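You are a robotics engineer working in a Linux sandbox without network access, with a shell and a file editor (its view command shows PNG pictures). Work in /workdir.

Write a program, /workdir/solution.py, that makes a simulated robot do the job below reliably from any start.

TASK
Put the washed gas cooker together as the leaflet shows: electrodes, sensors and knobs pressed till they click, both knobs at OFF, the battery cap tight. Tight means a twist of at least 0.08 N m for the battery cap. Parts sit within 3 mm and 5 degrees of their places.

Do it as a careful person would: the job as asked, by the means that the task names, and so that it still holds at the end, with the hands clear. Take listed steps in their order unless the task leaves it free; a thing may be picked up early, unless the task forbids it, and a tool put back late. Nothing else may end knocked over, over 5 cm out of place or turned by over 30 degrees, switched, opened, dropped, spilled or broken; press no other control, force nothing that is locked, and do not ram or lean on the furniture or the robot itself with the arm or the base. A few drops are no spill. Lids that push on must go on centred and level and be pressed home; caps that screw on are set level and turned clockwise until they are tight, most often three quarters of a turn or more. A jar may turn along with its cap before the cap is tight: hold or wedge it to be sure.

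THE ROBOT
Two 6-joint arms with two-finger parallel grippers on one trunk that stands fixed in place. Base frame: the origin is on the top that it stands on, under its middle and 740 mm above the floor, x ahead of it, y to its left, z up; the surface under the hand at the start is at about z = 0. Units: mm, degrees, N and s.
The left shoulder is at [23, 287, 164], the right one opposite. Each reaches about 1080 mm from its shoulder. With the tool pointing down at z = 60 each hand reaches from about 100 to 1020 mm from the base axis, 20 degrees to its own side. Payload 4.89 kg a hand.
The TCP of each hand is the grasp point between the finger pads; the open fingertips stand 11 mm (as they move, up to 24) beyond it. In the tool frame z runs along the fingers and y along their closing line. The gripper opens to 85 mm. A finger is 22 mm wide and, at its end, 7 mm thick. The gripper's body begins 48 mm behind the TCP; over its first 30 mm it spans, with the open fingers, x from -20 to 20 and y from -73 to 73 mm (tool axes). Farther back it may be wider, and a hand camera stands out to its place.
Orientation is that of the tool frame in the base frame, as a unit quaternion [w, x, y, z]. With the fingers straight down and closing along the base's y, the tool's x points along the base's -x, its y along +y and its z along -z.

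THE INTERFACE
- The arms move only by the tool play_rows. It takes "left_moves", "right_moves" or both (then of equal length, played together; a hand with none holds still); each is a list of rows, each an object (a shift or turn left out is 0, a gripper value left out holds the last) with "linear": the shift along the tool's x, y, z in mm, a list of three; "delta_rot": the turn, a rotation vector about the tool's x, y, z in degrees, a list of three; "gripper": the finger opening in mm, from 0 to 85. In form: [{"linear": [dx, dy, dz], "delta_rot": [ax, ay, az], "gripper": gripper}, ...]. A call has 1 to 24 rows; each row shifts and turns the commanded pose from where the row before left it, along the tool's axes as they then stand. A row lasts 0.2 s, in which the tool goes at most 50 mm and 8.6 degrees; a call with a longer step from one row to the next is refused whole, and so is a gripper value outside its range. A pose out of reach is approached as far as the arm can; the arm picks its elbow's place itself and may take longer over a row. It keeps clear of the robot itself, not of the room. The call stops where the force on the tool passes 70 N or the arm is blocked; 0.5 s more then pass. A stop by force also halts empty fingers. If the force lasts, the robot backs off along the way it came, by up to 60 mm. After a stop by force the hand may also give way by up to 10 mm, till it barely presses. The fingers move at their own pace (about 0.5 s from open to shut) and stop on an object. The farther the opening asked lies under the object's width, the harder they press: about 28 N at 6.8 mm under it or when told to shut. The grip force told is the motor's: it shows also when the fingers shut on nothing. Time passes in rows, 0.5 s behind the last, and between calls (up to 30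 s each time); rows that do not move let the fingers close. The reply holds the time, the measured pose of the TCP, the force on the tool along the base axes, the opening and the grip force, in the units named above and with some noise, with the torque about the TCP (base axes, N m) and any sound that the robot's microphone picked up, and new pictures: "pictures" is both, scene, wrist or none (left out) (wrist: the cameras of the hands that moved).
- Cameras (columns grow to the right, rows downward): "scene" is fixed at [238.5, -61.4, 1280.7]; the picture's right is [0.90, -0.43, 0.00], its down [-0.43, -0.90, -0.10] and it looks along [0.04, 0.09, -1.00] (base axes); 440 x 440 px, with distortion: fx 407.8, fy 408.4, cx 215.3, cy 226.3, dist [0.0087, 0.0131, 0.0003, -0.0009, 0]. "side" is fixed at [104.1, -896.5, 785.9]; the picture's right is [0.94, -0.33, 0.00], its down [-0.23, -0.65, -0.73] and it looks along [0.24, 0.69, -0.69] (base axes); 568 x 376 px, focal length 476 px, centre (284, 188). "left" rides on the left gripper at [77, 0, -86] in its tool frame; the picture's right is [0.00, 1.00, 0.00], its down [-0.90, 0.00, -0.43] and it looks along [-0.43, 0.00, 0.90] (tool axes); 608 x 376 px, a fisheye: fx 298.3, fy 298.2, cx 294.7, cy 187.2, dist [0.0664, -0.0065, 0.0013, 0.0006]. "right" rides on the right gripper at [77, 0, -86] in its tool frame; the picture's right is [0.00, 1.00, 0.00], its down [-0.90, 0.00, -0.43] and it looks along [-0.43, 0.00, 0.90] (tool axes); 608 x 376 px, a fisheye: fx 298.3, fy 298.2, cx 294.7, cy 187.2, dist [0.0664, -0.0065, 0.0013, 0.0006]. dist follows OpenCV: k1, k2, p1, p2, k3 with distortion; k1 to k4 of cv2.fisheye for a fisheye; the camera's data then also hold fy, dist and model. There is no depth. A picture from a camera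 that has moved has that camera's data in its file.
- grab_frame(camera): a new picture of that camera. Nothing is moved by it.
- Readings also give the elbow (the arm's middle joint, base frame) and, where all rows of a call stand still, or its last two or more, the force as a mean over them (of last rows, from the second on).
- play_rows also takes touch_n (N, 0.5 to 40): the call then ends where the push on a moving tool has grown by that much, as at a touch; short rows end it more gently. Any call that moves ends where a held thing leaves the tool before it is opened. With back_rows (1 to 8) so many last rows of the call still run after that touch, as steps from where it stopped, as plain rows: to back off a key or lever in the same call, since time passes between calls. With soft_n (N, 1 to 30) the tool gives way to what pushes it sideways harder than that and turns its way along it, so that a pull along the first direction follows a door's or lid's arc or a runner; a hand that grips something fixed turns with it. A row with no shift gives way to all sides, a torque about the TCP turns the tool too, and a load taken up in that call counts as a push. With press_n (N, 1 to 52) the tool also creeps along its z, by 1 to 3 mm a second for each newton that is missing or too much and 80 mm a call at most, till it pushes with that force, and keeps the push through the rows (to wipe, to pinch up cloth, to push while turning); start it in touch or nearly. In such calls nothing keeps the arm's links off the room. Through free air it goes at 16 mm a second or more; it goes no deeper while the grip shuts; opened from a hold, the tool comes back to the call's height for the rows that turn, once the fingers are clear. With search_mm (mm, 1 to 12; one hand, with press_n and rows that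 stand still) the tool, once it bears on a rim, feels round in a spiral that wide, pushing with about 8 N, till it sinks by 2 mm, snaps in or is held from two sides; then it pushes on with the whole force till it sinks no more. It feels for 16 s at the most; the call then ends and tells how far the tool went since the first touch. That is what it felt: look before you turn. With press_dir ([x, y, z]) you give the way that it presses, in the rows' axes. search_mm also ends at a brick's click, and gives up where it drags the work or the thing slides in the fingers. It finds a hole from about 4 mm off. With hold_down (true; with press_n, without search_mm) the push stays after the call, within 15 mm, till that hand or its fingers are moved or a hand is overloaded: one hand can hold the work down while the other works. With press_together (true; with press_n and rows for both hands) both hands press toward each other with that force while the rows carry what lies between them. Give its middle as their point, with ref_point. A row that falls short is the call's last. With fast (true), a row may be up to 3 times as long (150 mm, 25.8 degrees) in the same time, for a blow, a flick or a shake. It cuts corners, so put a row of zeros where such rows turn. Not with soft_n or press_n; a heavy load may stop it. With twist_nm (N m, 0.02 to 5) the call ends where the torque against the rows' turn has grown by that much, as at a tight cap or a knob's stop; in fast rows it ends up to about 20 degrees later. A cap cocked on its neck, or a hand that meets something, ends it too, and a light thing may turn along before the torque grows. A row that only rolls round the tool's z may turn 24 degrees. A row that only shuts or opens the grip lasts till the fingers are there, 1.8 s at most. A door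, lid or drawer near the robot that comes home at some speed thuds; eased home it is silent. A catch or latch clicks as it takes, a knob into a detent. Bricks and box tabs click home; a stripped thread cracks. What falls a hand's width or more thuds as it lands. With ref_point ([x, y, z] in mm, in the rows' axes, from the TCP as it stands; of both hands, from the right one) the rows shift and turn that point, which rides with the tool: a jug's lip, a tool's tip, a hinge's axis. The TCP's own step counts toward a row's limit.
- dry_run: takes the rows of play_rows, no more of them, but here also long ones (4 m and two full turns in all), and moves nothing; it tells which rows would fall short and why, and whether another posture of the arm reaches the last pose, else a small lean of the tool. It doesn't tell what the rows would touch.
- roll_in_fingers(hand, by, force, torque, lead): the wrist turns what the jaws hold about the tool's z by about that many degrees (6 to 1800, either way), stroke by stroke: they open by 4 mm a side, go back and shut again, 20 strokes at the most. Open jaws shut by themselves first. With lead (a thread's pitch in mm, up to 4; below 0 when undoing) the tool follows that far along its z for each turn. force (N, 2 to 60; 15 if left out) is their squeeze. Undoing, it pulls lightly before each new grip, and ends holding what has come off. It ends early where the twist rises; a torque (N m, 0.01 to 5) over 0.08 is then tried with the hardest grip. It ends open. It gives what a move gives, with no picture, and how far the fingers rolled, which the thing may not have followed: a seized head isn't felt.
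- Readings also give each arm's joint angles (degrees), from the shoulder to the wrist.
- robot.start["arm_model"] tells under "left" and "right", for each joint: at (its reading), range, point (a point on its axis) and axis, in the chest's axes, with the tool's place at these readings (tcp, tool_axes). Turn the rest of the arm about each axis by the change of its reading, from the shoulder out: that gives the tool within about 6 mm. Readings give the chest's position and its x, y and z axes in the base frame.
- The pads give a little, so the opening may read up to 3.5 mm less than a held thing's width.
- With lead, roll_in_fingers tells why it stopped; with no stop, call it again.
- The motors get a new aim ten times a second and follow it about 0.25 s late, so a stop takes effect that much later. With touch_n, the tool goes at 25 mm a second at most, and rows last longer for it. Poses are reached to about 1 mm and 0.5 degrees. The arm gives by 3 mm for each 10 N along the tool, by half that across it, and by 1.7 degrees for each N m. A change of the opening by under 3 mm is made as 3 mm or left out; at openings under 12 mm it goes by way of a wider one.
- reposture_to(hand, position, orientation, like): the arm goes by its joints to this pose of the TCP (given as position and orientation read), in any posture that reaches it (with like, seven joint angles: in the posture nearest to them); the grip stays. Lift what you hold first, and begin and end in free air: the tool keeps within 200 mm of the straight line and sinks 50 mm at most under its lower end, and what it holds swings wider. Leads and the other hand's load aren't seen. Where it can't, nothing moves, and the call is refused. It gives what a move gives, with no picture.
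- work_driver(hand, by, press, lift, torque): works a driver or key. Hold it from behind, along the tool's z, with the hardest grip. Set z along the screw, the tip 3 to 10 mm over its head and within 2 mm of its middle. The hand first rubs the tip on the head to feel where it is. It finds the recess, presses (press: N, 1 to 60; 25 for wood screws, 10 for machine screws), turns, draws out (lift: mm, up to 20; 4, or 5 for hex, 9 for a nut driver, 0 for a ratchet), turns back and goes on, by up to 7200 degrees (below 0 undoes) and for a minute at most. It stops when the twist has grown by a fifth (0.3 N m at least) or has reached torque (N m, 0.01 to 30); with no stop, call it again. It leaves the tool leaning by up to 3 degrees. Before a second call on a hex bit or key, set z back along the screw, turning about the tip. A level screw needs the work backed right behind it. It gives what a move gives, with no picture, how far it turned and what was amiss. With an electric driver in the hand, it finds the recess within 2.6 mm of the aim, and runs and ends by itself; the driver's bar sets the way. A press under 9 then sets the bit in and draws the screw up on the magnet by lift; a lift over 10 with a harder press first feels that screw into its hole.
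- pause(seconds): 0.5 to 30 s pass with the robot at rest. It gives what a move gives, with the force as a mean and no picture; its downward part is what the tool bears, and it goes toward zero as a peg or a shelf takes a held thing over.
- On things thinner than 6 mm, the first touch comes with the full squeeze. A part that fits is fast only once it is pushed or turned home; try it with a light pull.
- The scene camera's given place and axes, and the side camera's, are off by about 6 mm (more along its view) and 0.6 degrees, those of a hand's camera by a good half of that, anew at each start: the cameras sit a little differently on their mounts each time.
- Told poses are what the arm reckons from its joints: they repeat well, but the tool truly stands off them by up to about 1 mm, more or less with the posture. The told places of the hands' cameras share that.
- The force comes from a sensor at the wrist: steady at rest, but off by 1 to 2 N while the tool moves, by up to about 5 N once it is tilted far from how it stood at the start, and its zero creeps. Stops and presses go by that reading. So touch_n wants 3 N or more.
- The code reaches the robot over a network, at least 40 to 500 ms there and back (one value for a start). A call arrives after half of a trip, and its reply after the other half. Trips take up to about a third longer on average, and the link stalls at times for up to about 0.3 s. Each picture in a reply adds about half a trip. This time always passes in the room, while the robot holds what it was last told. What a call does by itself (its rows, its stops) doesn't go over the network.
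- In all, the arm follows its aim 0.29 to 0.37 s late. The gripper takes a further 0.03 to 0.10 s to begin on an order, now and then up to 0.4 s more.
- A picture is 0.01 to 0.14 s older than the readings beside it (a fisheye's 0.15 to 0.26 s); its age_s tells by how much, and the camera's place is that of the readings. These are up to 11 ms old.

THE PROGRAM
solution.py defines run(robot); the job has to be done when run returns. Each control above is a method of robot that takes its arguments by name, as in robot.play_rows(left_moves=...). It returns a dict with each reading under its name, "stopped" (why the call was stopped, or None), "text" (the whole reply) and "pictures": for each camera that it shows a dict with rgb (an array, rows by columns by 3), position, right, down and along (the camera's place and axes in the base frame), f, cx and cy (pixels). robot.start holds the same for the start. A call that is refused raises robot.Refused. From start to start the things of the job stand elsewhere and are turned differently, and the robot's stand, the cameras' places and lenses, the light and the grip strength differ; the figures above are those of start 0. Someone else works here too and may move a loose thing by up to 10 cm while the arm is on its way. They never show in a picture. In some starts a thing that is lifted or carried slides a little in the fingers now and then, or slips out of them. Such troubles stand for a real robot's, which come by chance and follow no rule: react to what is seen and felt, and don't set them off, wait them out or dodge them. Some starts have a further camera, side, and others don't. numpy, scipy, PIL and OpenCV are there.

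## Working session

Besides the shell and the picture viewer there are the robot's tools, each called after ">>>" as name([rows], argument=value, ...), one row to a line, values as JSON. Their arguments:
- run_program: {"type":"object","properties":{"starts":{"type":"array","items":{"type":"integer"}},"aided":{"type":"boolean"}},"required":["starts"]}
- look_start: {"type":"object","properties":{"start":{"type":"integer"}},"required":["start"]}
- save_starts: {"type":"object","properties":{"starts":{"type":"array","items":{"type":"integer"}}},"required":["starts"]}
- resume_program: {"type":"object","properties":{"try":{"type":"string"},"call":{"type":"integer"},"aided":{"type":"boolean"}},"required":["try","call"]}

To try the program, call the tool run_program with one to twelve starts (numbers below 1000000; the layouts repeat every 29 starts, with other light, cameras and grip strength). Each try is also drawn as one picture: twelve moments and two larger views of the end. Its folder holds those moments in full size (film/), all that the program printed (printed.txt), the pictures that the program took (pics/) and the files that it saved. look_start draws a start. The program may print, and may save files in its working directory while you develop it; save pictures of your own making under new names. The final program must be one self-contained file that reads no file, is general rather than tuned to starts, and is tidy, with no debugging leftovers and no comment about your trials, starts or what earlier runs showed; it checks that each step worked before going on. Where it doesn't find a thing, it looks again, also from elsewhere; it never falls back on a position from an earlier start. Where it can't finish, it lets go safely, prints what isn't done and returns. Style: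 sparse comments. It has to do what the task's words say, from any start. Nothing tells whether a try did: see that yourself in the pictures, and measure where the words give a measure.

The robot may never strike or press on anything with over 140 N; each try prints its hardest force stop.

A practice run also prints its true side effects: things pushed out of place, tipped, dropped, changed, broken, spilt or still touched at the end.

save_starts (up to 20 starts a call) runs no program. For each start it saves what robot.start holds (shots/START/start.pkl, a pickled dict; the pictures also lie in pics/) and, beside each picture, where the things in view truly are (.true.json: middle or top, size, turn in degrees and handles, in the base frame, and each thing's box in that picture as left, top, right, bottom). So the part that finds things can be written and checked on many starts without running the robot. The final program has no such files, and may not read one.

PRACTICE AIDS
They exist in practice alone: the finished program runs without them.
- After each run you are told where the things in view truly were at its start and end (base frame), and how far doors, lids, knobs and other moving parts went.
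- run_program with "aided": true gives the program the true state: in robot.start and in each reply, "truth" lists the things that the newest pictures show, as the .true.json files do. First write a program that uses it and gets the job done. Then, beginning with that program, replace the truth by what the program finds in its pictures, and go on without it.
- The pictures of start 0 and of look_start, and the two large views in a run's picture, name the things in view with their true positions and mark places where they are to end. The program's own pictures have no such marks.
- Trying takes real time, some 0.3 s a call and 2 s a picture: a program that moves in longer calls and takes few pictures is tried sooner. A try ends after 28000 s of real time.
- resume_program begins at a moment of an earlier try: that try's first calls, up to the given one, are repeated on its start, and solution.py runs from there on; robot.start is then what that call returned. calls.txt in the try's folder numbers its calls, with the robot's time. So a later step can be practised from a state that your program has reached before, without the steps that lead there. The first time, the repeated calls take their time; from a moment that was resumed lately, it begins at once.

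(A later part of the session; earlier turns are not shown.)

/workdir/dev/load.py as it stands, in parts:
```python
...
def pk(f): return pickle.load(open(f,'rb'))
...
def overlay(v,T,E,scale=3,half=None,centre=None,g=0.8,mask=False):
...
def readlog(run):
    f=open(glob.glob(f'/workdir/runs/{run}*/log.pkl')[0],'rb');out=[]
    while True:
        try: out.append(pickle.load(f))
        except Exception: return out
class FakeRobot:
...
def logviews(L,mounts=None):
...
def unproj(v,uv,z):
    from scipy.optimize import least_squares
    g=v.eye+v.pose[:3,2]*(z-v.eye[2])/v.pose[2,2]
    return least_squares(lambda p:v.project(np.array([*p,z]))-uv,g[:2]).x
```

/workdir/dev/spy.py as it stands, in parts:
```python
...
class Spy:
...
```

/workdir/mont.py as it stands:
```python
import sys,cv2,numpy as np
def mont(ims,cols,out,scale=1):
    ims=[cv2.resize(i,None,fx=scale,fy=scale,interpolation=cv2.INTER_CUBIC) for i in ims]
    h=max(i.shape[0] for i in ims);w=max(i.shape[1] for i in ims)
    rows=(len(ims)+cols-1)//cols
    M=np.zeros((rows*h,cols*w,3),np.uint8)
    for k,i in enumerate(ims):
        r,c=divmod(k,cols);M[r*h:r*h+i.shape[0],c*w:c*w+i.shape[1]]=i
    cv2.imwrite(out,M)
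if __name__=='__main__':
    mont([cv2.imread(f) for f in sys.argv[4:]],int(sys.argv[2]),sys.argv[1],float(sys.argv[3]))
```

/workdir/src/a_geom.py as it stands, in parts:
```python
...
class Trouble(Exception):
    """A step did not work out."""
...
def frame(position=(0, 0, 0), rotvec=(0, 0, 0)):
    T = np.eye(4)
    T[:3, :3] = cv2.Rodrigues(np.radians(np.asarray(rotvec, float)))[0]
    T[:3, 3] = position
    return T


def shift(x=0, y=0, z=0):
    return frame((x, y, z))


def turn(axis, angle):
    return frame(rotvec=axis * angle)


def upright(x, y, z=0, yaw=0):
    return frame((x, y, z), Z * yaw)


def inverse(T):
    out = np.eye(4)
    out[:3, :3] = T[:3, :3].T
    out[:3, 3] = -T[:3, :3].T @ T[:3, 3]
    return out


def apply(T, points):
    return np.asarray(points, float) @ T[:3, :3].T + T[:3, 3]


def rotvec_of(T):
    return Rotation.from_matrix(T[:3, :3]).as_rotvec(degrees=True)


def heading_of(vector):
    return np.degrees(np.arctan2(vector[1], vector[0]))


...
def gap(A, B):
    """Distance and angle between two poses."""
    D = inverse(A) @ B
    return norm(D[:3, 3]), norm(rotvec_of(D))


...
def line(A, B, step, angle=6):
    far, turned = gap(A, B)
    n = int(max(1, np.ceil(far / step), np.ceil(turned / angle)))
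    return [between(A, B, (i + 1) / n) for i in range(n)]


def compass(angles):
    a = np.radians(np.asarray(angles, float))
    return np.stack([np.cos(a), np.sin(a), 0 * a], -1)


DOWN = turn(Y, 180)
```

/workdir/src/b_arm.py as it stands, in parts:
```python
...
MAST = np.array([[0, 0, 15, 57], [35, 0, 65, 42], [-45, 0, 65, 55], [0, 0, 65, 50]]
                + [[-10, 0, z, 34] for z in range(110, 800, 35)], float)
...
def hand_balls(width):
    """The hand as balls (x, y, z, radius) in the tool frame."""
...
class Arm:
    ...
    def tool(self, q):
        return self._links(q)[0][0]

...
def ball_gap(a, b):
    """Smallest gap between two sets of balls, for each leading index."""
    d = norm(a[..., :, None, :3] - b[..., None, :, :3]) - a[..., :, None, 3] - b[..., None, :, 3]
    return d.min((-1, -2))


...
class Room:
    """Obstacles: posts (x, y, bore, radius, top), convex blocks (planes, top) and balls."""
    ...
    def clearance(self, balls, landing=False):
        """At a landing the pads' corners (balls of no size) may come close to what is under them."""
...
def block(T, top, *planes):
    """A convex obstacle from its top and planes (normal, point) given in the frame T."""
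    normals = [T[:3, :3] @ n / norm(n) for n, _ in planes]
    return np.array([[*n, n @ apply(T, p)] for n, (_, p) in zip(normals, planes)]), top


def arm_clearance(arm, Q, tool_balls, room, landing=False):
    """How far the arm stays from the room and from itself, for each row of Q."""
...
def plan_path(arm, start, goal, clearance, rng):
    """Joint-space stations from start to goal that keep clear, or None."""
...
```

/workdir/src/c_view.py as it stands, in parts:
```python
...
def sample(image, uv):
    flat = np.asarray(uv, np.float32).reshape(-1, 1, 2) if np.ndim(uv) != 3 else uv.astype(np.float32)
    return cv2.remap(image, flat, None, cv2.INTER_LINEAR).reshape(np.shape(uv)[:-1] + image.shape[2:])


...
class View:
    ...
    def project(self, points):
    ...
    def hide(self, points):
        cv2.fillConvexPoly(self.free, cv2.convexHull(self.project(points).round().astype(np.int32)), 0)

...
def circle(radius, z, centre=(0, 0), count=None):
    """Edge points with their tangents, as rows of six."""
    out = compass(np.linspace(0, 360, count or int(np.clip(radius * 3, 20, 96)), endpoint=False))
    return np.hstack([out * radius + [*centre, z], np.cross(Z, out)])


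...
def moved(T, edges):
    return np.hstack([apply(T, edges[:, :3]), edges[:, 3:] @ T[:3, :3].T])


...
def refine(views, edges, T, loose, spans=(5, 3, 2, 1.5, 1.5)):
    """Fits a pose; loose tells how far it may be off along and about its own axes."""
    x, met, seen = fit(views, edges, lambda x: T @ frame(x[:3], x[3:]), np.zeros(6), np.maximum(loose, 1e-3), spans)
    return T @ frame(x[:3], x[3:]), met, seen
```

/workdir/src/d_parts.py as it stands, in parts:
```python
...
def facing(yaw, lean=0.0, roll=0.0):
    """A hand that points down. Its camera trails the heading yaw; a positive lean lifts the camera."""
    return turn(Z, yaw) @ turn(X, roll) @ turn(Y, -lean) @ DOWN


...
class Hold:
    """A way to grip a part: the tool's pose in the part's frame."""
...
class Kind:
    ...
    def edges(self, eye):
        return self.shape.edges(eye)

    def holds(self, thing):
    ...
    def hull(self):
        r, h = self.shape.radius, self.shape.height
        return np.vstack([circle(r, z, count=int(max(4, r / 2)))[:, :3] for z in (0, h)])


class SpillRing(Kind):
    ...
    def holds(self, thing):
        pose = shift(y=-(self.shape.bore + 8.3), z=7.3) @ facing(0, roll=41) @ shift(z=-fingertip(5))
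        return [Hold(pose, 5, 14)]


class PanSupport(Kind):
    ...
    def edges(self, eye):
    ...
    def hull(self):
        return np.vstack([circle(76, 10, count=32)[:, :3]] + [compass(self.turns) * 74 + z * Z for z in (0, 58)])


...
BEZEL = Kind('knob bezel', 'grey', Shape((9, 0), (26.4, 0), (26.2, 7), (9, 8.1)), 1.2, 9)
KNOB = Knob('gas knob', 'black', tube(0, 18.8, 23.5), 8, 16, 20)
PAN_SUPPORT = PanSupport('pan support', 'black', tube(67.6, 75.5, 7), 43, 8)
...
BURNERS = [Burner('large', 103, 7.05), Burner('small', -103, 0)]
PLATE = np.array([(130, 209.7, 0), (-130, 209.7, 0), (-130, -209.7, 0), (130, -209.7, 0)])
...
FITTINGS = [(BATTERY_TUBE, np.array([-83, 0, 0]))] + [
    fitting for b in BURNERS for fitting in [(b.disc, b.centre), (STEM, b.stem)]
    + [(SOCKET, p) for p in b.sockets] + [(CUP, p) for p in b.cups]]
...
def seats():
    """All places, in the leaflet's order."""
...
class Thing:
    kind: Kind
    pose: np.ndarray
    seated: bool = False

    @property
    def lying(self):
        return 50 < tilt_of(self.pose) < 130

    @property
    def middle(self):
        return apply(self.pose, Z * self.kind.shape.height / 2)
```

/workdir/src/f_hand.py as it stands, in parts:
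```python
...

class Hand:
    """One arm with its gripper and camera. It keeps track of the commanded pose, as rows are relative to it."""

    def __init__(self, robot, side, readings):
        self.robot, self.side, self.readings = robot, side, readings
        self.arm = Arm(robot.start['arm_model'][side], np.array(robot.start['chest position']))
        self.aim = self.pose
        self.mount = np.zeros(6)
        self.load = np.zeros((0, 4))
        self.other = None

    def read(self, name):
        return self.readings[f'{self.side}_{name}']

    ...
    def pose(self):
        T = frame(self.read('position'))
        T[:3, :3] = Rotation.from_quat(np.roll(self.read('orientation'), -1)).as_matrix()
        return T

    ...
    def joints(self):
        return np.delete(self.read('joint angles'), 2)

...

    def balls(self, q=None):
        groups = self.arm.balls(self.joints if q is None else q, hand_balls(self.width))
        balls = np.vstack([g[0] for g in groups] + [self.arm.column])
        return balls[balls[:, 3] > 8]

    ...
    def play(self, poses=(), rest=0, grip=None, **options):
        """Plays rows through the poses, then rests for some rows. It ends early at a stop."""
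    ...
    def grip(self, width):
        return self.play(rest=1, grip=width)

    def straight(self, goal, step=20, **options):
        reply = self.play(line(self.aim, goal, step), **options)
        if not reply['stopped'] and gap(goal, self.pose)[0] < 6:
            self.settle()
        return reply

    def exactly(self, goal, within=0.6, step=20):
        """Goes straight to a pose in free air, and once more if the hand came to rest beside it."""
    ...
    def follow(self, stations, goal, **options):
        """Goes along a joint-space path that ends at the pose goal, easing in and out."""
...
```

View /workdir/v/a.png

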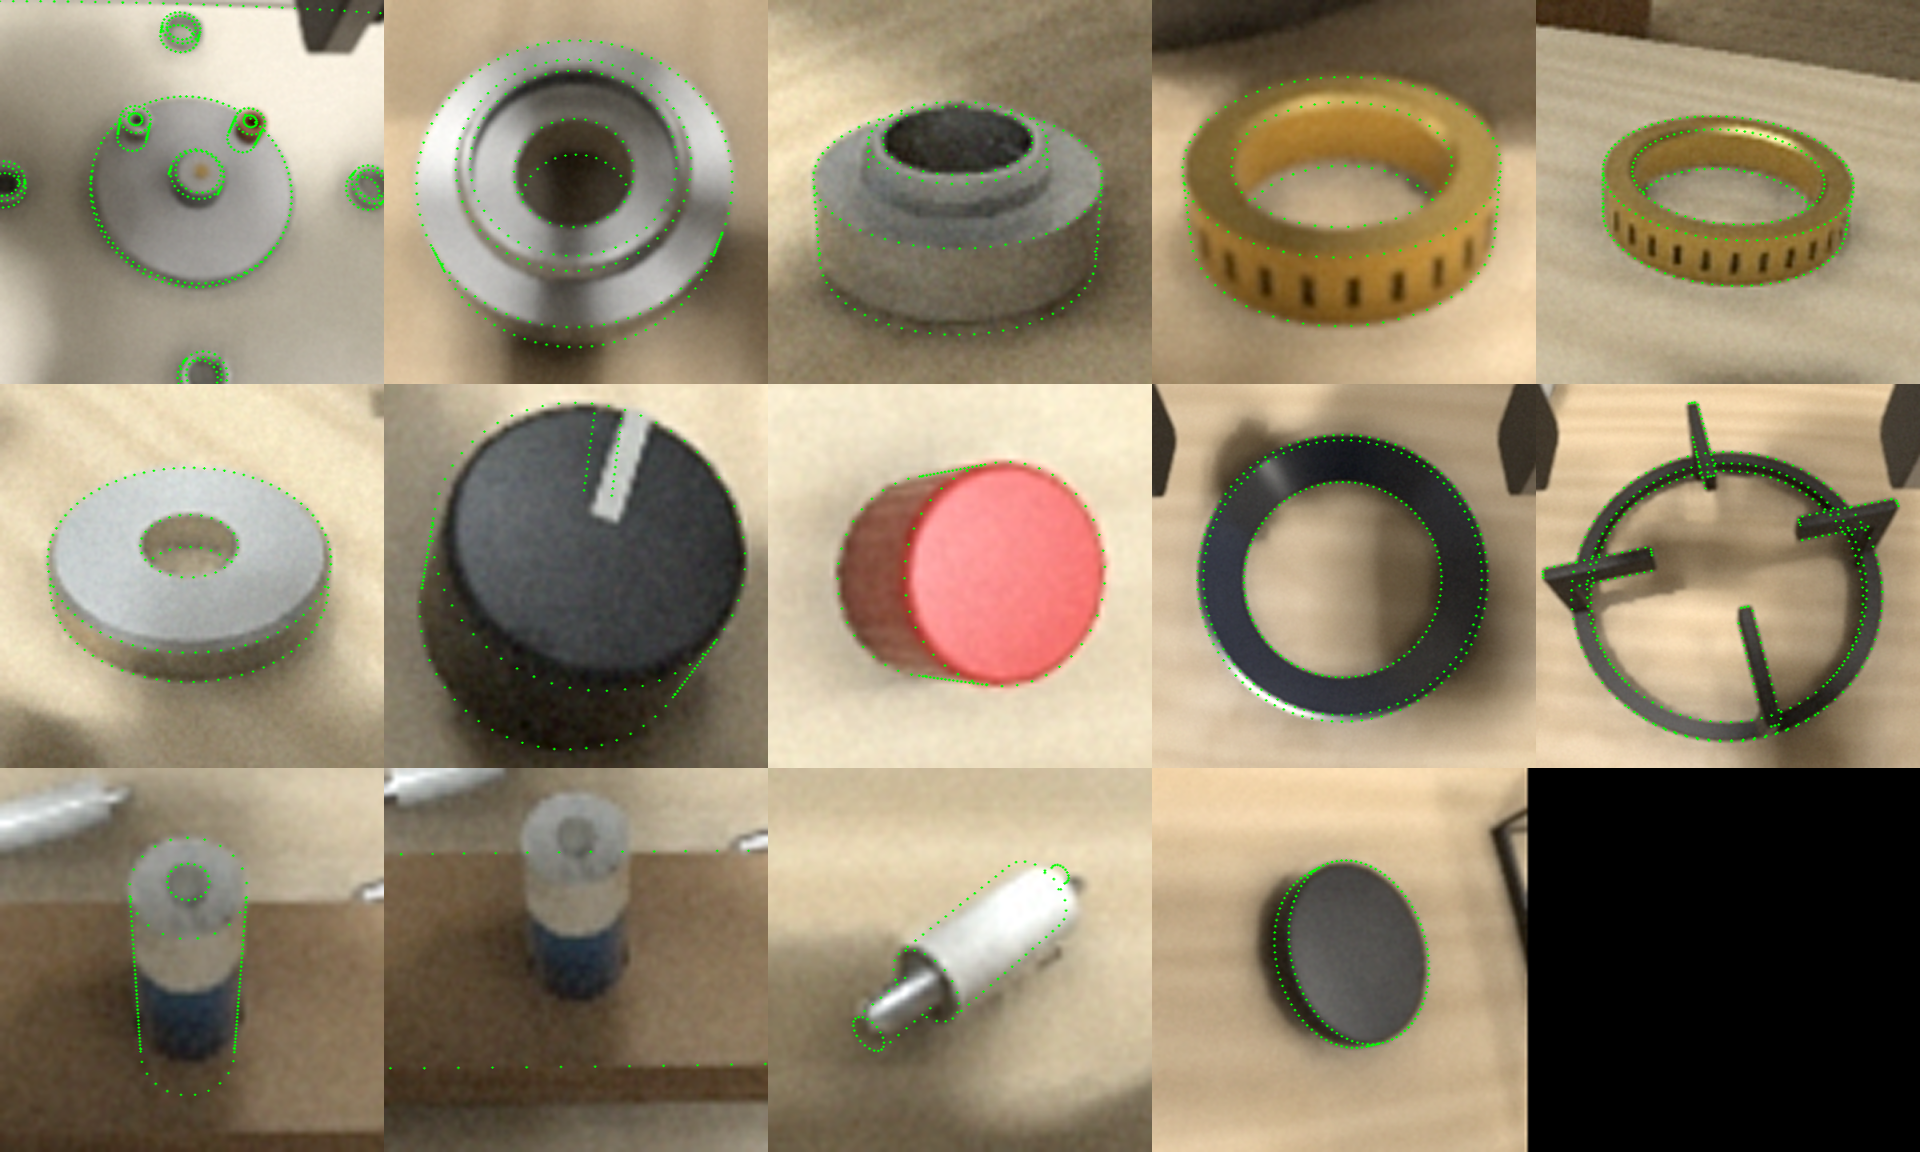

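```bash
cd /workdir && sed -i "s/tube(0, 18.8, 23.5), 8, 16, 20/tube(0, 17.9, 23.6), 8, 16, 20/" src/d_parts.py && cat > src/g_job.py <<'E'


# ---------------------------------------------------------------- the job

@dataclass
class Plan:
    hand: Hand
    hold: Hold
    pick_turn: float
    place_turn: float


class Job:
    def __init__(self, robot):
        readings = dict(robot.start)
        self.hands = left, right = [Hand(robot, side, readings) for side in ('left', 'right')]
        left.other, right.other = right, left
        self.cooker = None
        self.things = []
        self.seats = seats()
        self.rng = np.random.default_rng(0)

    # ------------------------------------------------------------ getting about

    def room(self, hand, without=None, other_parked=False):
        C = self.cooker
        posts = [(*apply(C, p)[:2], 0, shape.radius, C[2, 3] + min(shape.height, 6 if shape.radius > 20 else 99))
                 for shape, p in FITTINGS] + [(*apply(C, b.centre)[:2], 0, 10, C[2, 3] + 17) for b in BURNERS]
        posts += [post for t in self.things if t is not without for post in t.kind.posts(t.pose)]
        blocks = [block(C, C[2, 3], (X, PLATE[0]), (Y, PLATE[0]), (-X, PLATE[2]), (-Y, PLATE[2])),
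                  block(C, 300, ((-0.75, 0, 0.66), (165, 0, -61)), (Y, 230 * Y), (-Y, -230 * Y)),
                  block(frame(C[:3, 3]), 2000, (-X, 385 * X)), block(frame(C[:3, 3]), 2000, (-Y, 610 * Y)),
                  block(frame(C[:3, 3]), 140, (Y, -650 * Y))]
        other = hand.other.balls(PARKED if other_parked else None)
        return Room(np.array(posts), blocks, np.vstack([other + [0, 0, 0, 22], MAST]))

    def travel(self, hand, goal, grip=None, look=False):
        q, room = hand.arm.joints(goal), self.room(hand, hand.held)
        balls = np.vstack([hand_balls(max(hand.width, grip or 0)), hand.load])
        stations = None if q is None else plan_path(
            hand.arm, hand.joints, q, lambda Q: arm_clearance(hand.arm, Q, balls, room), self.rng)
        if stations is None:
            raise Trouble(f'the {hand.side} arm finds no way')
        reply = hand.follow(stations, goal, grip=grip, **(dict(rest=2, pictures='wrist') if look else {}))
        if gap(goal, hand.pose)[0] > 6:
            raise Trouble(f'the {hand.side} arm was stopped on its way')
        return hand.view(reply) if look else None

    def park(self, hand):
        if np.abs(hand.joints - PARKED).max() > 3:
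            self.travel(hand, hand.arm.tool(PARKED))

    def ease(self, hand, room, landings, width, back):
        """A cost for each landing pose, with the ways to and from it: infinite where there is no room."""
        costs = np.full(len(landings), np.inf)
        ways = {i: [hand.arm.joints(P) for P in (T, T @ shift(z=-18), T @ shift(z=-back), shift(z=50) @ T)]
                for i, T in enumerate(landings)}
        ways = {i: way for i, way in ways.items() if all(q is not None for q in way) and np.ptp(way, axis=0).max() < 60}
        if ways:
            Q = np.array(list(ways.values()))
            balls = np.vstack([hand_balls(width[0]), hand_balls(width[1])[4:]])
            clear = arm_clearance(hand.arm, Q.reshape(-1, 6), balls, room, landing=True).reshape(-1, 4).min(1)
            strain = np.abs(Q[:, 0, 5]) / 70 + np.maximum(np.abs(Q[:, 0, 5]) - 155, 0) / 2 + np.abs(Q[:, 0, 1]) / 30
            costs[list(ways)] = np.where(clear > 0.8, 40 / np.clip(clear, 0.8, 14) + strain, np.inf)
        return costs

    def plan(self, thing, goal):
        """The easiest way to take a thing and to put it at the goal, or None."""
        kind, best, lowest = thing.kind, None, np.inf
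        pick_turns = [0] if thing.lying else kind.turns
        for hold, hand in itertools.product(sorted(kind.holds(thing), key=lambda h: h.cost), self.hands):
            cost = hold.cost + 4 * (np.abs(hand.other.joints - PARKED).max() > 3)
            if cost + 6 > lowest:
                continue
            room, width = self.room(hand, thing, other_parked=True), (hold.width, hold.opening)
            picks = self.ease(hand, room, [thing.pose @ turn(Z, a) @ hold.pose for a in pick_turns], width,
                              kind.look_back)
            if cost + picks.min() + 3 > lowest or np.isinf(picks.min()):
                continue
            places = self.ease(hand, room, [goal @ turn(Z, a) @ hold.pose for a in kind.turns], width, kind.look_back)
            if kind is KNOB:
                i = j = np.argmin(picks + places)
            else:
                i, j = np.argmin(picks), np.argmin(places)
            if cost + picks[i] + places[j] < lowest:
                best, lowest = Plan(hand, hold, pick_turns[i], kind.turns[j]), cost + picks[i] + places[j]
        print('  plan', kind.name, best and (best.hand.side, best.hold.cost, best.pick_turn, best.place_turn), round(lowest, 1))  #D
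        return best

    # ------------------------------------------------------------ handling

    def take(self, thing, plan):
        hand, hold, kind = plan.hand, plan.hold, thing.kind
        grasp = turn(Z, plan.pick_turn) @ hold.pose
        self.park(hand.other)
        view = self.travel(hand, thing.pose @ grasp @ shift(z=-kind.look_back), hold.opening, look=True)
        loose = (0.3, 3, 3, 8, 0.5, 0) if thing.lying else (3, 3, 0.2, 0, 0, 10 * (kind in (KNOB, PAN_SUPPORT)))
        T, met, seen = refine([view], kind.edges, thing.pose, loose, (8, 5, 3, 2, 1.5, 1.5))
        print('  look', np.round(T[:3, 3], 1), np.round(gap(T, thing.pose), 1), round(met, 2), round(seen, 2))  #D
        if met < 0.4:
            raise Trouble(f'the {kind.name} is not where it was')
        thing.pose = T
        G = thing.pose @ grasp
        hand.straight(G @ shift(z=-kind.look_back / 2))
        if thing.lying:
            hand.straight(shift(z=4) @ G, 8)
            hand.play(line(hand.aim, shift(z=-3) @ G, 1), touch_n=3)
        else:
            hand.play(line(hand.aim, G, 5), touch_n=5)
        print('  at', np.round((inverse(G) @ hand.pose)[:3, 3], 1), hand.force)  #D
        hand.grip(0)
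        print('  shut', np.round((inverse(G) @ hand.pose)[:3, 3], 1), hand.force, hand.width)  #D
        slip = (inverse(G) @ hand.pose)[:3, 3] * [1, 0, 1]
        in_hand = shift(*-slip) @ inverse(hold.pose)
        hand.carry(thing, in_hand)
        hand.straight(shift(z=8) @ hand.aim, 4)
        hand.straight(shift(z=42) @ hand.aim, 14)
        print('  lifted', hand.force, hand.width)  #D
        if abs(hand.width - hold.width) > 3.8:
            raise Trouble(f'the {kind.name} is not in the hand')

    def check_hold(self, hand, view):
        kind = hand.held.kind
        half = shift(z=kind.shape.height / 2)
        T, met, seen = refine([view], lambda eye: moved(inverse(half), kind.edges(apply(half, eye))),
                              hand.pose @ hand.in_hand @ half, (0.7, 0.7, 0.5, 1.5, 1.5, 2 * (kind in (KNOB, PAN_SUPPORT))))
        D = inverse(hand.pose @ hand.in_hand @ half) @ T
        print('  in hand', np.round(D[:3, 3], 1), np.round(rotvec_of(D), 1), round(met, 2), round(seen, 2))  #D
        if met > 0.4 and not isinstance(kind, Rod):
            hand.in_hand = inverse(hand.pose) @ T @ inverse(half)

    def local_cooker(self, view):
        C, met, seen = refine([view], cooker_edges, self.cooker, (1, 1, 0.5, 0.05, 0.05, 0.2), (3, 2, 1.5, 1.5))
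        print('  cooker', np.round((C - self.cooker)[:3, 3], 1), np.round(rotvec_of(inverse(self.cooker) @ C), 2), round(met, 2), round(seen, 2))  #D
        return C

    def put(self, seat, plan):
        hand, kind, thing = plan.hand, seat.kind, plan.hand.held
        place = seat.pose @ turn(Z, plan.place_turn)
        view = self.travel(hand, shift(z=kind.entry + 22) @ self.cooker @ place @ inverse(hand.in_hand), look=True)
        self.check_hold(hand, view)
        if kind.shape.bore < 30:
            view.hide(apply(hand.pose @ hand.in_hand, kind.hull()))
        P = self.local_cooker(view) @ place @ inverse(hand.in_hand)
        hand.exactly(shift(z=kind.entry + 2) @ P, step=10)
        r = hand.play(line(hand.aim, shift(z=-4) @ P, 2 if kind.entry < 20 else 4), touch_n=4)
        print('  down', np.round((hand.pose - P)[:3, 3], 1), hand.force)  #D
        hand.play(rest=8, press_n=kind.push or 6, press_dir=(-hand.aim[2, :3]).tolist())
        print('  pressed', np.round((hand.pose - P)[:3, 3], 1), hand.force, hand.width)  #D
        hand.aim = hand.pose
        return P

    def let_go(self, seat, plan):
        hand, kind, thing = plan.hand, seat.kind, plan.hand.held
        thing.pose, thing.seated, seat.thing = self.cooker @ seat.pose, True, thing
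        hand.carry(None)
        hand.grip(plan.hold.opening)
        view = hand.view(hand.straight(hand.aim @ shift(z=-kind.look_back), rest=2, pictures='wrist'))
        C = self.local_cooker(view)
        T, met, seen = refine([view], kind.edges, C @ seat.pose, (2, 2, 2, 3, 3, 5 * (kind in (KNOB, PAN_SUPPORT))))
        D = inverse(C @ seat.pose) @ T
        print('  seated', np.round(D[:3, 3], 1), np.round(rotvec_of(D), 1), round(met, 2), round(seen, 2))  #D
E
python3 - <<'E'
s=open('/workdir/src/f_hand.py').read()
s=s.replace("""        self.load = np.zeros((0, 4))
        self.other = None
""","""        self.held = self.in_hand = self.other = None
""")
s=s.replace("""    def balls(self, q=None):""","""    @property
    def load(self):
        points = apply(self.in_hand, self.held.kind.hull()) if self.held else np.zeros((0, 3))
        return np.column_stack([points, np.zeros(len(points))])

    def carry(self, thing, in_hand=None):
        self.held, self.in_hand = thing, in_hand

    def balls(self, q=None):""")
s=s.replace("class Hand:","PARKED = np.array([-30., -35, 100, 65, 90, 0])\n\n\nclass Hand:")
open('/workdir/src/f_hand.py','w').write(s)
E
cat > dev/t7.py <<'E'
exec(open('/workdir/dev/load.py').read())
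L=readlog('007');V=logviews(L,pk('dev/mounts0.pkl'));v=V[25]
for uv in ((1650,580),(1745,593),(1843,577)):
    print(unproj(v,np.array([607,375])-(np.array(uv)-[1338,414])/1.1,4.3))
print(unproj(V[12],np.array([607,375])-(np.array((1212,620))-[669,414])/1.1,24))
print(pk('dev/mounts0.pkl'))
h=Hand(FakeRobot(L[0][2]),'left',dict(L[0][2]));print(h.arm.tool(PARKED).round(2))
cv2.imwrite('v/a.png',np.vstack([overlay(v,np.eye(4),circle(1,0),4,(170,50),(280,-30,0)),overlay(V[13],np.eye(4),circle(1,0),4,(170,60),(200,-230,0))]))
E
python3 dev/t7.py
```

```text
[287.11133594  23.78343965]
[275.77480295 -43.06035101]
[ 290.61751127 -122.35463706]
[ 199.62145599 -313.14591131]
{'left': array([ 1.46080918,  0.74411259, -0.09820297, -0.30179105,  0.1012192 ,
        0.30970881]), 'right': array([-2.21441069,  2.76604104,  4.24207883, -0.24931126,  0.36871381,
        0.14531105])}
[[ -0.87  -0.5    0.   310.42]
 [ -0.5    0.87   0.   409.59]
 [ -0.    -0.    -1.   435.99]
 [  0.     0.     0.     1.  ]]
```

View /workdir/v/a.png

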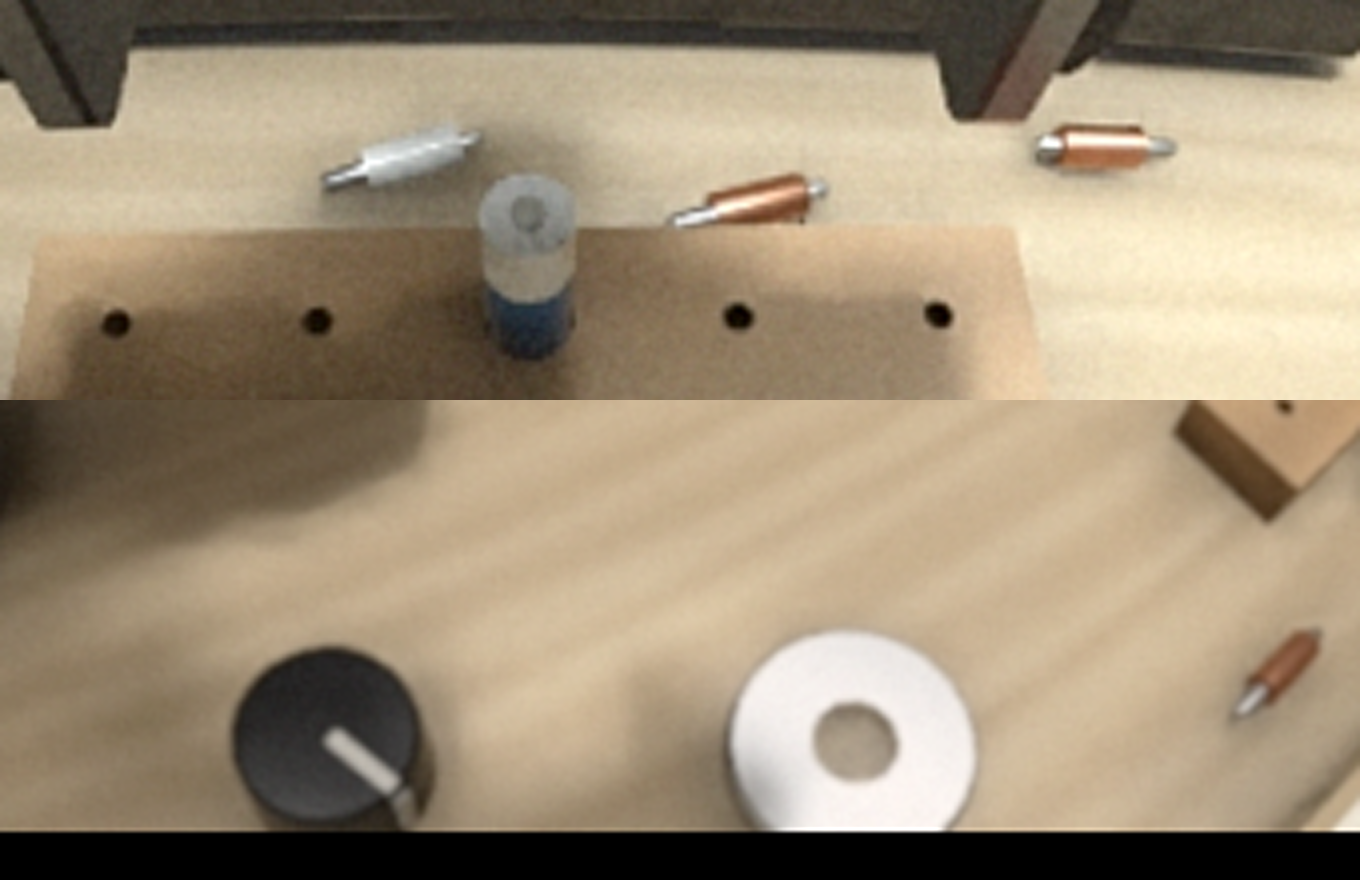

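```bash
cd /workdir && python3 - <<'E'
s=open('/workdir/src/g_job.py').read()
s=s.replace("""        thing.pose = T
        G =""","""        if kind is KNOB:
            T = refine([view], kind.edges, line_up_knob(view, T), (1, 1, 0.2, 0, 0, 8), (3, 2, 1.5, 1.5))[0]
            print('  knob line', heading_of(T[:3, 0]))  #D
        thing.pose = T
        G =""")
open('/workdir/src/g_job.py','w').write(s)
open('/workdir/src/e_find.py','w').write('''

def line_up_knob(view, T):
    """Turns a knob's pose so that its x lies along the white line."""
    angles = np.arange(0, 360, 3)
    rays = compass(angles)[:, None] * np.arange(7, 16)[:, None] + 23.8 * Z
    light = sample(view.rgb, view.project(apply(T, rays))).mean((1, 2))
    light = sum(weight * np.roll(light, k) for k, weight in ((-8, -1.5), (-1, 1), (0, 1), (1, 1), (8, -1.5)))
    return T @ turn(Z, angles[light.argmax()])
''')
E
cat > dev/known0.py <<'E'
def known0(robot):
    job=Job(robot);job.cooker=upright(447,10.6,61.4,-1.03);B=BURNERS
    job.hands[0].mount=np.array([1.46,.744,-.1,-.302,.101,.31]);job.hands[1].mount=np.array([-2.214,2.766,4.242,-.249,.369,.145])
    lie=lambda x,y,a:upright(x,y,4.3,a)@shift(x=-17)@LYING
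    job.things=[Thing(k,T) for k,T in[(RACK,upright(245,0)),(ELECTRODE,lie(258.8,153.8,-44)),(ELECTRODE,lie(287.1,23.8,-75)),(SENSOR,lie(290.6,-122,90)),(SENSOR,lie(275.8,-43,-75)),
      (B[0].spill_ring,upright(191,294)),(B[1].spill_ring,upright(362,-334)),(B[0].head,upright(272,-484)),(B[1].head,upright(307,471)),(B[0].flame_ring,upright(41,190)),(B[1].flame_ring,upright(193,-415)),
      (B[0].cap,upright(525,-531)),(B[1].cap,upright(450,529)),(PAN_SUPPORT,upright(500,354,0,12)),(PAN_SUPPORT,upright(580,-330,0,13)),(BEZEL,upright(141,-5)),(BEZEL,upright(242,-214)),(BATTERY,upright(245,0,4)),
      (KNOB,upright(164.5,173.5,0,-108)),(KNOB,upright(199,-312,0,10)),(BATTERY_CAP,upright(150.6,-86.6))]]
    return job
E
cat > dev/e3.py <<'E'
def run(robot):
    robot=Spy(robot);job=known0(robot)
    for seat in job.seats:
        if seat.kind in(BATTERY,BATTERY_CAP,KNOB): continue
        print('==',seat.kind.name,'#',robot.n,robot.t)
        for thing in job.things:
            if thing.kind is seat.kind and not thing.seated:
                plan=job.plan(thing,job.cooker@seat.pose)
                if plan: break
        if not plan: continue
        robot.tag=seat.kind.name
        try: job.take(thing,plan)
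        except Trouble as e:
            print('TROUBLE',e)
            if plan.hand.held: return
            continue
        job.put(seat,plan);job.let_go(seat,plan)
E
cat > dev/t8.py <<'E'
exec(open('/workdir/dev/load.py').read());exec(open('dev/known0.py').read());import time
job=known0(FakeRobot(pk('shots/0/start.pkl')))
for seat in job.seats:
    for thing in job.things:
        if thing.kind is seat.kind and not thing.seated:
            t=time.time();plan=job.plan(thing,job.cooker@seat.pose);print('     ',round(time.time()-t,1))
            if plan: thing.seated=True;thing.pose=job.cooker@seat.pose;break
E
python3 dev/t8.py
```

```text
  plan flame sensor None inf
      0.1
  plan flame sensor None inf
      0.1
  plan flame sensor None inf
      0.0
  plan flame sensor None inf
      0.1
  plan spark electrode None inf
      0.0
  plan spark electrode None inf
      0.1
  plan spark electrode None inf
      0.0
  plan spark electrode None inf
      0.1
  plan large spill ring None inf
      0.2
  plan small spill ring None inf
      0.1
  plan large burner head ('right', 3.0, np.int64(315), np.int64(180)) 18.0
      0.7
  plan small burner head ('left', 3.0, np.int64(45), np.int64(180)) 18.7
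      0.9
  plan large flame ring None inf
      1.1
  plan small flame ring None inf
      0.7
  plan large burner cap ('right', 0.0, np.int64(330), np.int64(45)) 11.3
      0.2
  plan small burner cap ('left', 3.0, np.int64(45), np.int64(315)) 14.0
      0.4
  plan pan support ('left', 0, np.int64(0), np.int64(0)) 10.3
      0.0
  plan pan support ('right', 0, np.int64(0), np.int64(0)) 11.0
      0.1
  plan knob bezel ('left', 0.0, np.int64(315), np.int64(330)) 14.5
      0.8
  plan knob bezel None inf
      1.2
  plan battery ('left', 3.0, np.int64(315), np.int64(315)) 56.5
      3.3
  plan gas knob ('left', 3.0, np.int64(60), np.int64(60)) 15.7
      1.0
  plan gas knob ('right', 5.5, np.int64(210), np.int64(210)) 19.6
      1.2
  plan battery cap ('right', 3.0, np.int64(45), np.int64(45)) 16.8
      2.1
```

```bash
cd /workdir && cat >> dev/load.py <<'E'
def why(job,hand,T,w,thing,landing=True):
    q=hand.arm.joints(T)
    if q is None: return 'no ik'
    room=job.room(hand,thing,True);tb=hand_balls(w);near,far,hb=hand.arm.balls(q,tb)
    c=[room.clearance(hb[:,i:i+1],landing)[0] for i in range(len(tb))];i=int(np.argmin(c))
    links=np.concatenate([near,far],1);links[...,3]+=8
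    own=np.concatenate([near[:,:8],hand.arm.column[None]],1)
    return f'q={q.round()} hand {c[i]:.1f} ball {tb[i].round()} at {hb[0,i,:3].round(1)} links {room.clearance(links)[0]:.0f} own {ball_gap(hb,own)[0]-22:.0f} {ball_gap(far[:,5:],own)[0]-20:.0f} {ball_gap(hb[:,1:4],far[:,:9])[0]-12:.0f}'
E
cat > dev/t8.py <<'E'
exec(open('/workdir/dev/load.py').read());exec(open('dev/known0.py').read());import time
job=known0(FakeRobot(pk('shots/0/start.pkl')))
for i,si in((1,2),(3,1),(6,5),(9,8),(16,15)):
    t=job.things[i];hold=t.kind.holds(t)[0];print(t.kind.name)
    for h in job.hands:
        for a in ([0] if t.lying else (0,90,180,270)): print('  pick',h.side,a,why(job,h,t.pose@turn(Z,a)@hold.pose,hold.width,t))
    for a in (0,90,180,270): print('  place',a,why(job,h,job.cooker@job.seats[si].pose@turn(Z,a)@hold.pose,hold.width,t))
E
python3 dev/t8.py
```

```text
spark electrode
  pick left 0 no ik
  pick right 0 q=[ 70.  38.  91. 116. 117. -63.] hand -315.0 ball [-11.  11.  24.   0.] at [242.9 153.4 -10.5] links -67 own 405 230 28
  place 0 no ik
  place 90 no ik
  place 180 no ik
  place 270 no ik
flame sensor
  pick left 0 q=[ 60.  42.  81.  96. 104. -26.] hand -315.0 ball [-11.  -4.  24.   0.] at [ 286.3 -133.1  -10.5] links 26 own 351 241 47
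  pick right 0 no ik
  place 0 q=[14. 83. 34. -4. 77. -7.] hand -42.9 ball [ -44.    0. -100.   26.] at [ 583.3 -117.1  -16.9] links -165 own 109 240 70
  place 90 q=[ 38.  80.  43.  -9. 132.  31.] hand -93.8 ball [ -44.    0. -100.   26.] at [508.3 -39.4 -16.9] links -122 own 179 247 -15
  place 180 no ik
  place 270 q=[ -7.  66.  93. -11.  30. -79.] hand -43.1 ball [  0. -50. -62.  24.] at [ 455.8 -180.2   40.2] links -113 own 144 212 132
small spill ring
  pick left 0 no ik
  pick left 90 no ik
  pick left 180 q=[  48.   43.  103.  178.   64. -124.] hand -30.4 ball [  0. -50. -62.  24.] at [ 362.  -191.2   39.5] links 27 own 407 219 128
  pick left 270 q=[ 74.  52.  75. 141. 129. -21.] hand -20.1 ball [   0.    0. -108.   44.] at [ 226.7 -334.   107.1] links -113 own 409 247 12
  pick right 0 q=[-48.   0. 146. 113.  64. -56.] hand 4.2 ball [  0. -10.  11.   6.] at [ 362.  -399.    10.2] links 54 own 76 82 96
  pick right 90 q=[ -5.  23. 113.  95.  93. -94.] hand -15.4 ball [  0. -50. -62.  24.] at [ 504.8 -334.    39.5] links 31 own 251 203 83
  pick right 180 q=[  28.   14.  133.  125.  126. -145.] hand -30.4 ball [  0. -50. -62.  24.] at [ 362.  -191.2   39.5] links 29 own 219 149 57
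  pick right 270 no ik
  place 0 q=[ -4.  10. 132. 139.  49.  -4.] hand -2.4 ball [  0. -10.  11.   6.] at [ 484.  -158.1   71.6] links 88 own 223 151 110
  place 90 q=[ 16.  40.  73.  74.  79. -77.] hand -2.4 ball [  0. -10.  11.   6.] at [550.1 -94.3  71.6] links 50 own 328 249 88
  place 180 q=[  41.   37.   82.   88.  119. -130.] hand -2.4 ball [  0. -10.  11.   6.] at [486.3 -28.1  71.6] links 76 own 373 240 73
  place 270 q=[ 38.  16. 139. 190. 115. 122.] hand -10.3 ball [  0. -31. -40.  22.] at [371.  -91.   96.6] links 72 own 295 122 50
large flame ring
  pick left 0 no ik
  pick left 90 no ik
  pick left 180 no ik
  pick left 270 no ik
  pick right 0 q=[ 79.  30. 104. 134.  90.  79.] hand 6.4 ball [ -44.    0. -100.   26.] at [ 85.  190.  120.9] links -70 own 413 218 93
  pick right 90 q=[ 79.  30. 104. 134.  90. -11.] hand -1.6 ball [ -44.    0. -100.   26.] at [ 41.  234.  120.9] links -70 own 368 218 70
  pick right 180 q=[  79.   30.  104.  134.   90. -101.] hand 1.3 ball [ 82.   0. -98.  24.] at [123.  190.  118.9] links -70 own 413 218 91
  pick right 270 q=[ 79.  30. 104. 134.  90. 169.] hand -15.0 ball [ 82.   0. -98.  24.] at [ 41.  272.  118.9] links -70 own 397 218 78
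  place 0 q=[ 40.  32.  86. 117.  90.  41.] hand 23.6 ball [  0. -37.   6.   6.] at [488.2  75.8  97. ] links 88 own 400 236 99
  place 90 q=[ 40.  32.  86. 117.  90. -49.] hand 23.6 ball [  0. -37.   6.   6.] at [525.9 112.2  97. ] links 88 own 408 236 66
  place 180 q=[  40.   32.   86.  117.   90. -139.] hand 23.6 ball [  0. -37.   6.   6.] at [489.5 149.9  97. ] links 88 own 419 236 100
  place 270 q=[ 40.  32.  86. 117.  90. 131.] hand 23.6 ball [  0. -37.   6.   6.] at [451.8 113.5  97. ] links 88 own 424 236 76
knob bezel
  pick left 0 q=[ 62.  35.  95. 130.  90.  62.] hand -15.6 ball [ 82.   0. -98.  24.] at [ 160.  -214.   119.3] links -5 own 427 227 101
  pick left 90 q=[ 62.  35.  95. 130.  90. 152.] hand 3.6 ball [ 82.   0. -98.  24.] at [ 242.  -296.   119.3] links -5 own 419 227 76
  pick left 180 q=[  62.   35.   95.  130.   90. -118.] hand -1.3 ball [ -44.    0. -100.   26.] at [ 198.  -214.   121.3] links -5 own 428 227 102
  pick left 270 q=[ 62.  35.  95. 130.  90. -28.] hand 5.8 ball [  0.  43. -42.  22.] at [ 285.2 -214.    63.2] links -5 own 396 227 65
  pick right 0 no ik
  pick right 90 no ik
  pick right 180 no ik
  pick right 270 no ik
  place 0 q=[ 30.   5. 127. 132.  90.  31.] hand 8.2 ball [ 0. 34.  7.  6.] at [362.8 -56.5  75.6] links 88 own 244 166 93
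  place 90 q=[ 30.   5. 127. 132.  90. -59.] hand 5.3 ball [  0. -34.   7.   6.] at [396.6 -91.5  75.6] links 88 own 271 166 69
  place 180 q=[  30.    5.  127.  132.   90. -149.] hand 8.2 ball [ 0. 34.  7.  6.] at [ 361.5 -125.3   75.6] links 88 own 273 166 95
  place 270 q=[ 30.   5. 127. 132.  90. 121.] hand 5.3 ball [ 0. 34.  7.  6.] at [396.6 -91.5  75.6] links 88 own 271 166 78
```

```bash
cd /workdir && python3 - <<'E'
s=open('/workdir/src/d_parts.py').read()
s=s.replace("turn(Y, -lean) @ DOWN","turn(Y, lean) @ DOWN")
s=s.replace("shift(y=-(self.shape.bore + 8.3), z=7.3)","shift(y=-(self.shape.bore + 9.8), z=9.1)").replace("[Hold(pose, 5, 14)]","[Hold(pose, 5, 12.5)]")
open('/workdir/src/d_parts.py','w').write(s)
E
cat > dev/t8.py <<'E'
exec(open('/workdir/dev/load.py').read());exec(open('dev/known0.py').read());import time
job=known0(FakeRobot(pk('shots/0/start.pkl')))
for seat in job.seats:
    for thing in job.things:
        if thing.kind is seat.kind and not thing.seated:
            t=time.time();plan=job.plan(thing,job.cooker@seat.pose)
            if plan: thing.seated=True;thing.pose=job.cooker@seat.pose;break
job=known0(FakeRobot(pk('shots/0/start.pkl')))
for i,si in((1,2),(3,1)):
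    t=job.things[i];hold=t.kind.holds(t)[0];print(t.kind.name)
    for h in job.hands:
        for a in ([0] if t.lying else (0,90,180,270)): print('  pick',h.side,a,why(job,h,t.pose@turn(Z,a)@hold.pose,hold.width,t))
    for a in range(0,360,45): print('  place',a,why(job,h,job.cooker@job.seats[si].pose@turn(Z,a)@hold.pose,hold.width,t))
E
python3 dev/t8.py
```

```text
  plan flame sensor None inf
  plan flame sensor None inf
  plan flame sensor None inf
  plan flame sensor None inf
  plan spark electrode None inf
  plan spark electrode None inf
  plan spark electrode None inf
  plan spark electrode None inf
  plan large spill ring ('left', 0, np.int64(15), np.int64(315)) 28.6
  plan small spill ring ('right', 0, np.int64(0), np.int64(345)) 27.9
  plan large burner head ('right', 3.0, np.int64(315), np.int64(15)) 22.7
  plan small burner head ('left', 3.0, np.int64(45), np.int64(0)) 22.7
  plan large flame ring None inf
  plan small flame ring None inf
  plan large burner cap ('right', 0.0, np.int64(330), np.int64(45)) 11.3
  plan small burner cap ('left', 3.0, np.int64(60), np.int64(315)) 14.2
  plan pan support ('left', 0, np.int64(0), np.int64(0)) 10.3
  plan pan support ('right', 0, np.int64(0), np.int64(0)) 11.0
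  plan knob bezel ('left', 0.0, np.int64(315), np.int64(330)) 14.5
  plan knob bezel ('right', 3.0, np.int64(15), np.int64(30)) 15.5
  plan battery None inf
  plan gas knob ('left', 3.0, np.int64(60), np.int64(60)) 15.8
  plan gas knob ('right', 5.5, np.int64(210), np.int64(210)) 19.4
  plan battery cap ('right', 3.0, np.int64(45), np.int64(45)) 17.0
spark electrode
  pick left 0 no ik
  pick right 0 q=[ 45.  28. 113. 140.  60. -91.] hand -14.5 ball [ 82.   0. -98.  24.] at [352.7  63.1  70.9] links 34 own 384 203 114
  place 0 no ik
  place 45 no ik
  place 90 no ik
  place 135 q=[ 58.  51.  66.  94. 147. -63.] hand 2.6 ball [-11.   4.  24.   0.] at [508.5 141.8  73.8] links 30 own 404 255 -15
  place 180 q=[  56.   44.  101.  189.  136. -143.] hand 2.6 ball [-11.  -4.  24.   0.] at [509.4 144.   73.8] links 20 own 377 220 46
  place 225 no ik
  place 270 q=[ 22.  38. 112. 184.  37. 130.] hand 2.6 ball [-11.  -4.  24.   0.] at [512.1 132.5  73.8] links 34 own 361 205 126
  place 315 q=[22. 44. 76. 87. 37. 51.] hand 2.6 ball [-11.   4.  24.   0.] at [524.6 137.4  73.8] links 36 own 377 246 137
flame sensor
  pick left 0 q=[ 44.  25. 128. 175.  69. -42.] hand -21.9 ball [  0.  32. -40.  22.] at [322.8 -91.6  61.5] links 51 own 347 165 89
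  pick right 0 q=[ 46.  16. 123. 117. 110. 140.] hand -21.9 ball [  0.  32. -40.  22.] at [322.8 -91.6  61.5] links 51 own 262 179 52
  place 0 q=[13. 48. 64. 53. 77.  7.] hand 2.6 ball [-11.   4.  24.   0.] at [ 514.3 -111.6   73.8] links -14 own 257 257 91
  place 45 q=[ 27.  52.  56.  49. 104.  -9.] hand 2.6 ball [-11.   4.  24.   0.] at [ 509.2 -107.6   73.8] links 40 own 261 263 54
  place 90 q=[ 39.  41.  78.  71. 132. -31.] hand 2.6 ball [-11.   4.  24.   0.] at [ 502.8 -108.5   73.8] links 50 own 327 244 -1
  place 135 q=[ 45.  29. 115. 143. 150. -88.] hand 2.6 ball [-11.   4.  24.   0.] at [ 498.9 -113.5   73.8] links 53 own 367 198 17
  place 180 q=[  34.   33.  138.  225.  120. -160.] hand 2.6 ball [-11.  -4.  24.   0.] at [ 499.9 -111.3   73.8] links 28 own 268 130 56
  place 225 q=[  2.  31. 148. 231.  55. 156.] hand 2.6 ball [-11.   4.  24.   0.] at [ 504.8 -123.8   73.8] links 50 own 212 81 111
  place 270 q=[ -8.  17. 131. 136.  31.  76.] hand 2.6 ball [-11.   4.  24.   0.] at [ 511.1 -123.    73.8] links 74 own 275 155 146
  place 315 q=[ 0. 32. 94. 76. 51. 28.] hand 2.6 ball [-11.  -4.  24.   0.] at [ 508.9 -123.9   73.8] links 40 own 305 228 120
```

```bash
cd /workdir && cat > dev/t8.py <<'E'
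exec(open('/workdir/dev/load.py').read());exec(open('dev/known0.py').read());import time
job=known0(FakeRobot(pk('shots/0/start.pkl')))
for i,h,As in((9,job.hands[0],(0,30,60,90,120,150,180,210)),(10,job.hands[1],(0,30,150,180,210,330))):
    t=job.things[i];print(t.kind.name)
    for hold in [t.kind.holds(t)[k] for k in (3,4,7)]:
        for a in As:
            T=t.pose@turn(Z,a)@hold.pose;w=why(job,h,T,hold.opening,t)
            if w!='no ik': print(hold.cost*4,a,w,'|',why(job,h,shift(z=50)@T,hold.opening,t)[-45:])
E
python3 dev/t8.py
```

```text
large flame ring
32.0 210 q=[ 90.  -2. 149. 130. 117. -56.] hand 15.9 ball [  0. -44.   2.   6.] at [ 16.8 226.3  21.9] links 47 own 90 66 25 |  at [ 16.8 226.3  71.9] links 43 own 98 87 25
42.0 0 q=[ 28.  -9. 153. 106.  72.  21.] hand 15.7 ball [ 0. 44.  2.  6.] at [ 46.9 233.6  21.7] links 63 own 8 44 103 |  at [ 46.9 146.5  71.7] links 70 own 5 58 103
42.0 180 q=[103.   3. 155. 148. 131. -73.] hand 15.7 ball [  0. -44.   2.   6.] at [ 35.1 233.5  21.7] links 86 own 70 24 12 |  at [ 35.1 233.5  71.7] links 24 own 81 46 12
42.0 210 q=[ 96.   6. 144. 122. 123. -46.] hand 15.7 ball [ 0. 44.  2.  6.] at [ 57.7 149.4  21.7] links 41 own 91 93 13 | t [ 23.6 122.2 119.5] links 48 own 100 111 13
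32.0 30 q=[ 90.  -2. 149. 130. 117. 124.] hand 15.9 ball [ 0. 44.  2.  6.] at [ 16.8 226.3  21.9] links 47 own 90 66 47 |  at [-67.8 127.2 113.5] links 43 own 98 87 47
32.0 60 q=[ 82.   1. 143. 118. 109. 146.] hand 1.5 ball [ 82.   0. -98.  24.] at [-21.8  81.2  63.5] links -22 own 104 99 53 |  [-21.8  81.2 113.5] links -21 own 112 120 53
32.0 90 q=[ 71.   1. 141. 111. 100. 164.] hand -5.3 ball [ 82.   0. -98.  24.] at [41.  64.4 63.5] links -22 own 118 111 66 |  [ 41.   64.4 113.5] links -21 own 115 133 66
32.0 150 q=[  47.   -7.  148.  110.   81. -166.] hand 15.9 ball [  0. -44.   2.   6.] at [ 65.2 226.3  21.9] links 85 own 62 72 96 |  at [ 65.2 226.3  71.9] links 52 own 60 98 96
small flame ring
32.0 0 q=[-29. -16. 154. 110. 105. -25.] hand 14.9 ball [ 0. 36.  6.  6.] at [ 195.3 -378.5   20.9] links 75 own -4 36 47 | t [ 195.3 -378.5   70.9] links 75 own 2 64 47
32.0 330 q=[-45. -19. 155. 105.  98. -13.] hand 14.9 ball [ 0. 36.  6.  6.] at [ 213.2 -384.5   20.9] links 67 own -25 33 60 | [ 213.2 -384.5   70.9] links 67 own -17 48 60
42.0 0 q=[-25.  -4. 149. 105. 107. -19.] hand 14.9 ball [ 0. 36.  6.  6.] at [ 198.1 -378.5   20.9] links 77 own 23 69 46 |  [ 221.6 -458.5   96.9] links 78 own 28 91 46
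42.0 30 q=[ -9.  -5. 151. 111. 115. -31.] hand 14.9 ball [  0. -36.   6.   6.] at [ 215.7 -444.    20.9] links 75 own 11 56 33 |  [ 215.7 -444.    70.9] links 88 own 22 81 33
42.0 330 q=[-43.  -7. 150. 102.  99. -10.] hand 14.9 ball [  0. -36.   6.   6.] at [ 179.2 -449.2   20.9] links 67 own 1 63 60 | t [ 179.2 -449.2   70.9] links 67 own 7 73 60
32.0 150 q=[-45. -19. 155. 105.  98. 167.] hand 14.9 ball [  0. -36.   6.   6.] at [ 213.2 -384.5   20.9] links 67 own 3 33 69 | t [ 213.2 -384.5   70.9] links 67 own 1 48 69
32.0 180 q=[-29. -16. 154. 110. 105. 155.] hand 14.9 ball [  0. -36.   6.   6.] at [ 195.3 -378.5   20.9] links 75 own 22 36 59 |  [ 195.3 -378.5   70.9] links 75 own 14 64 59
```

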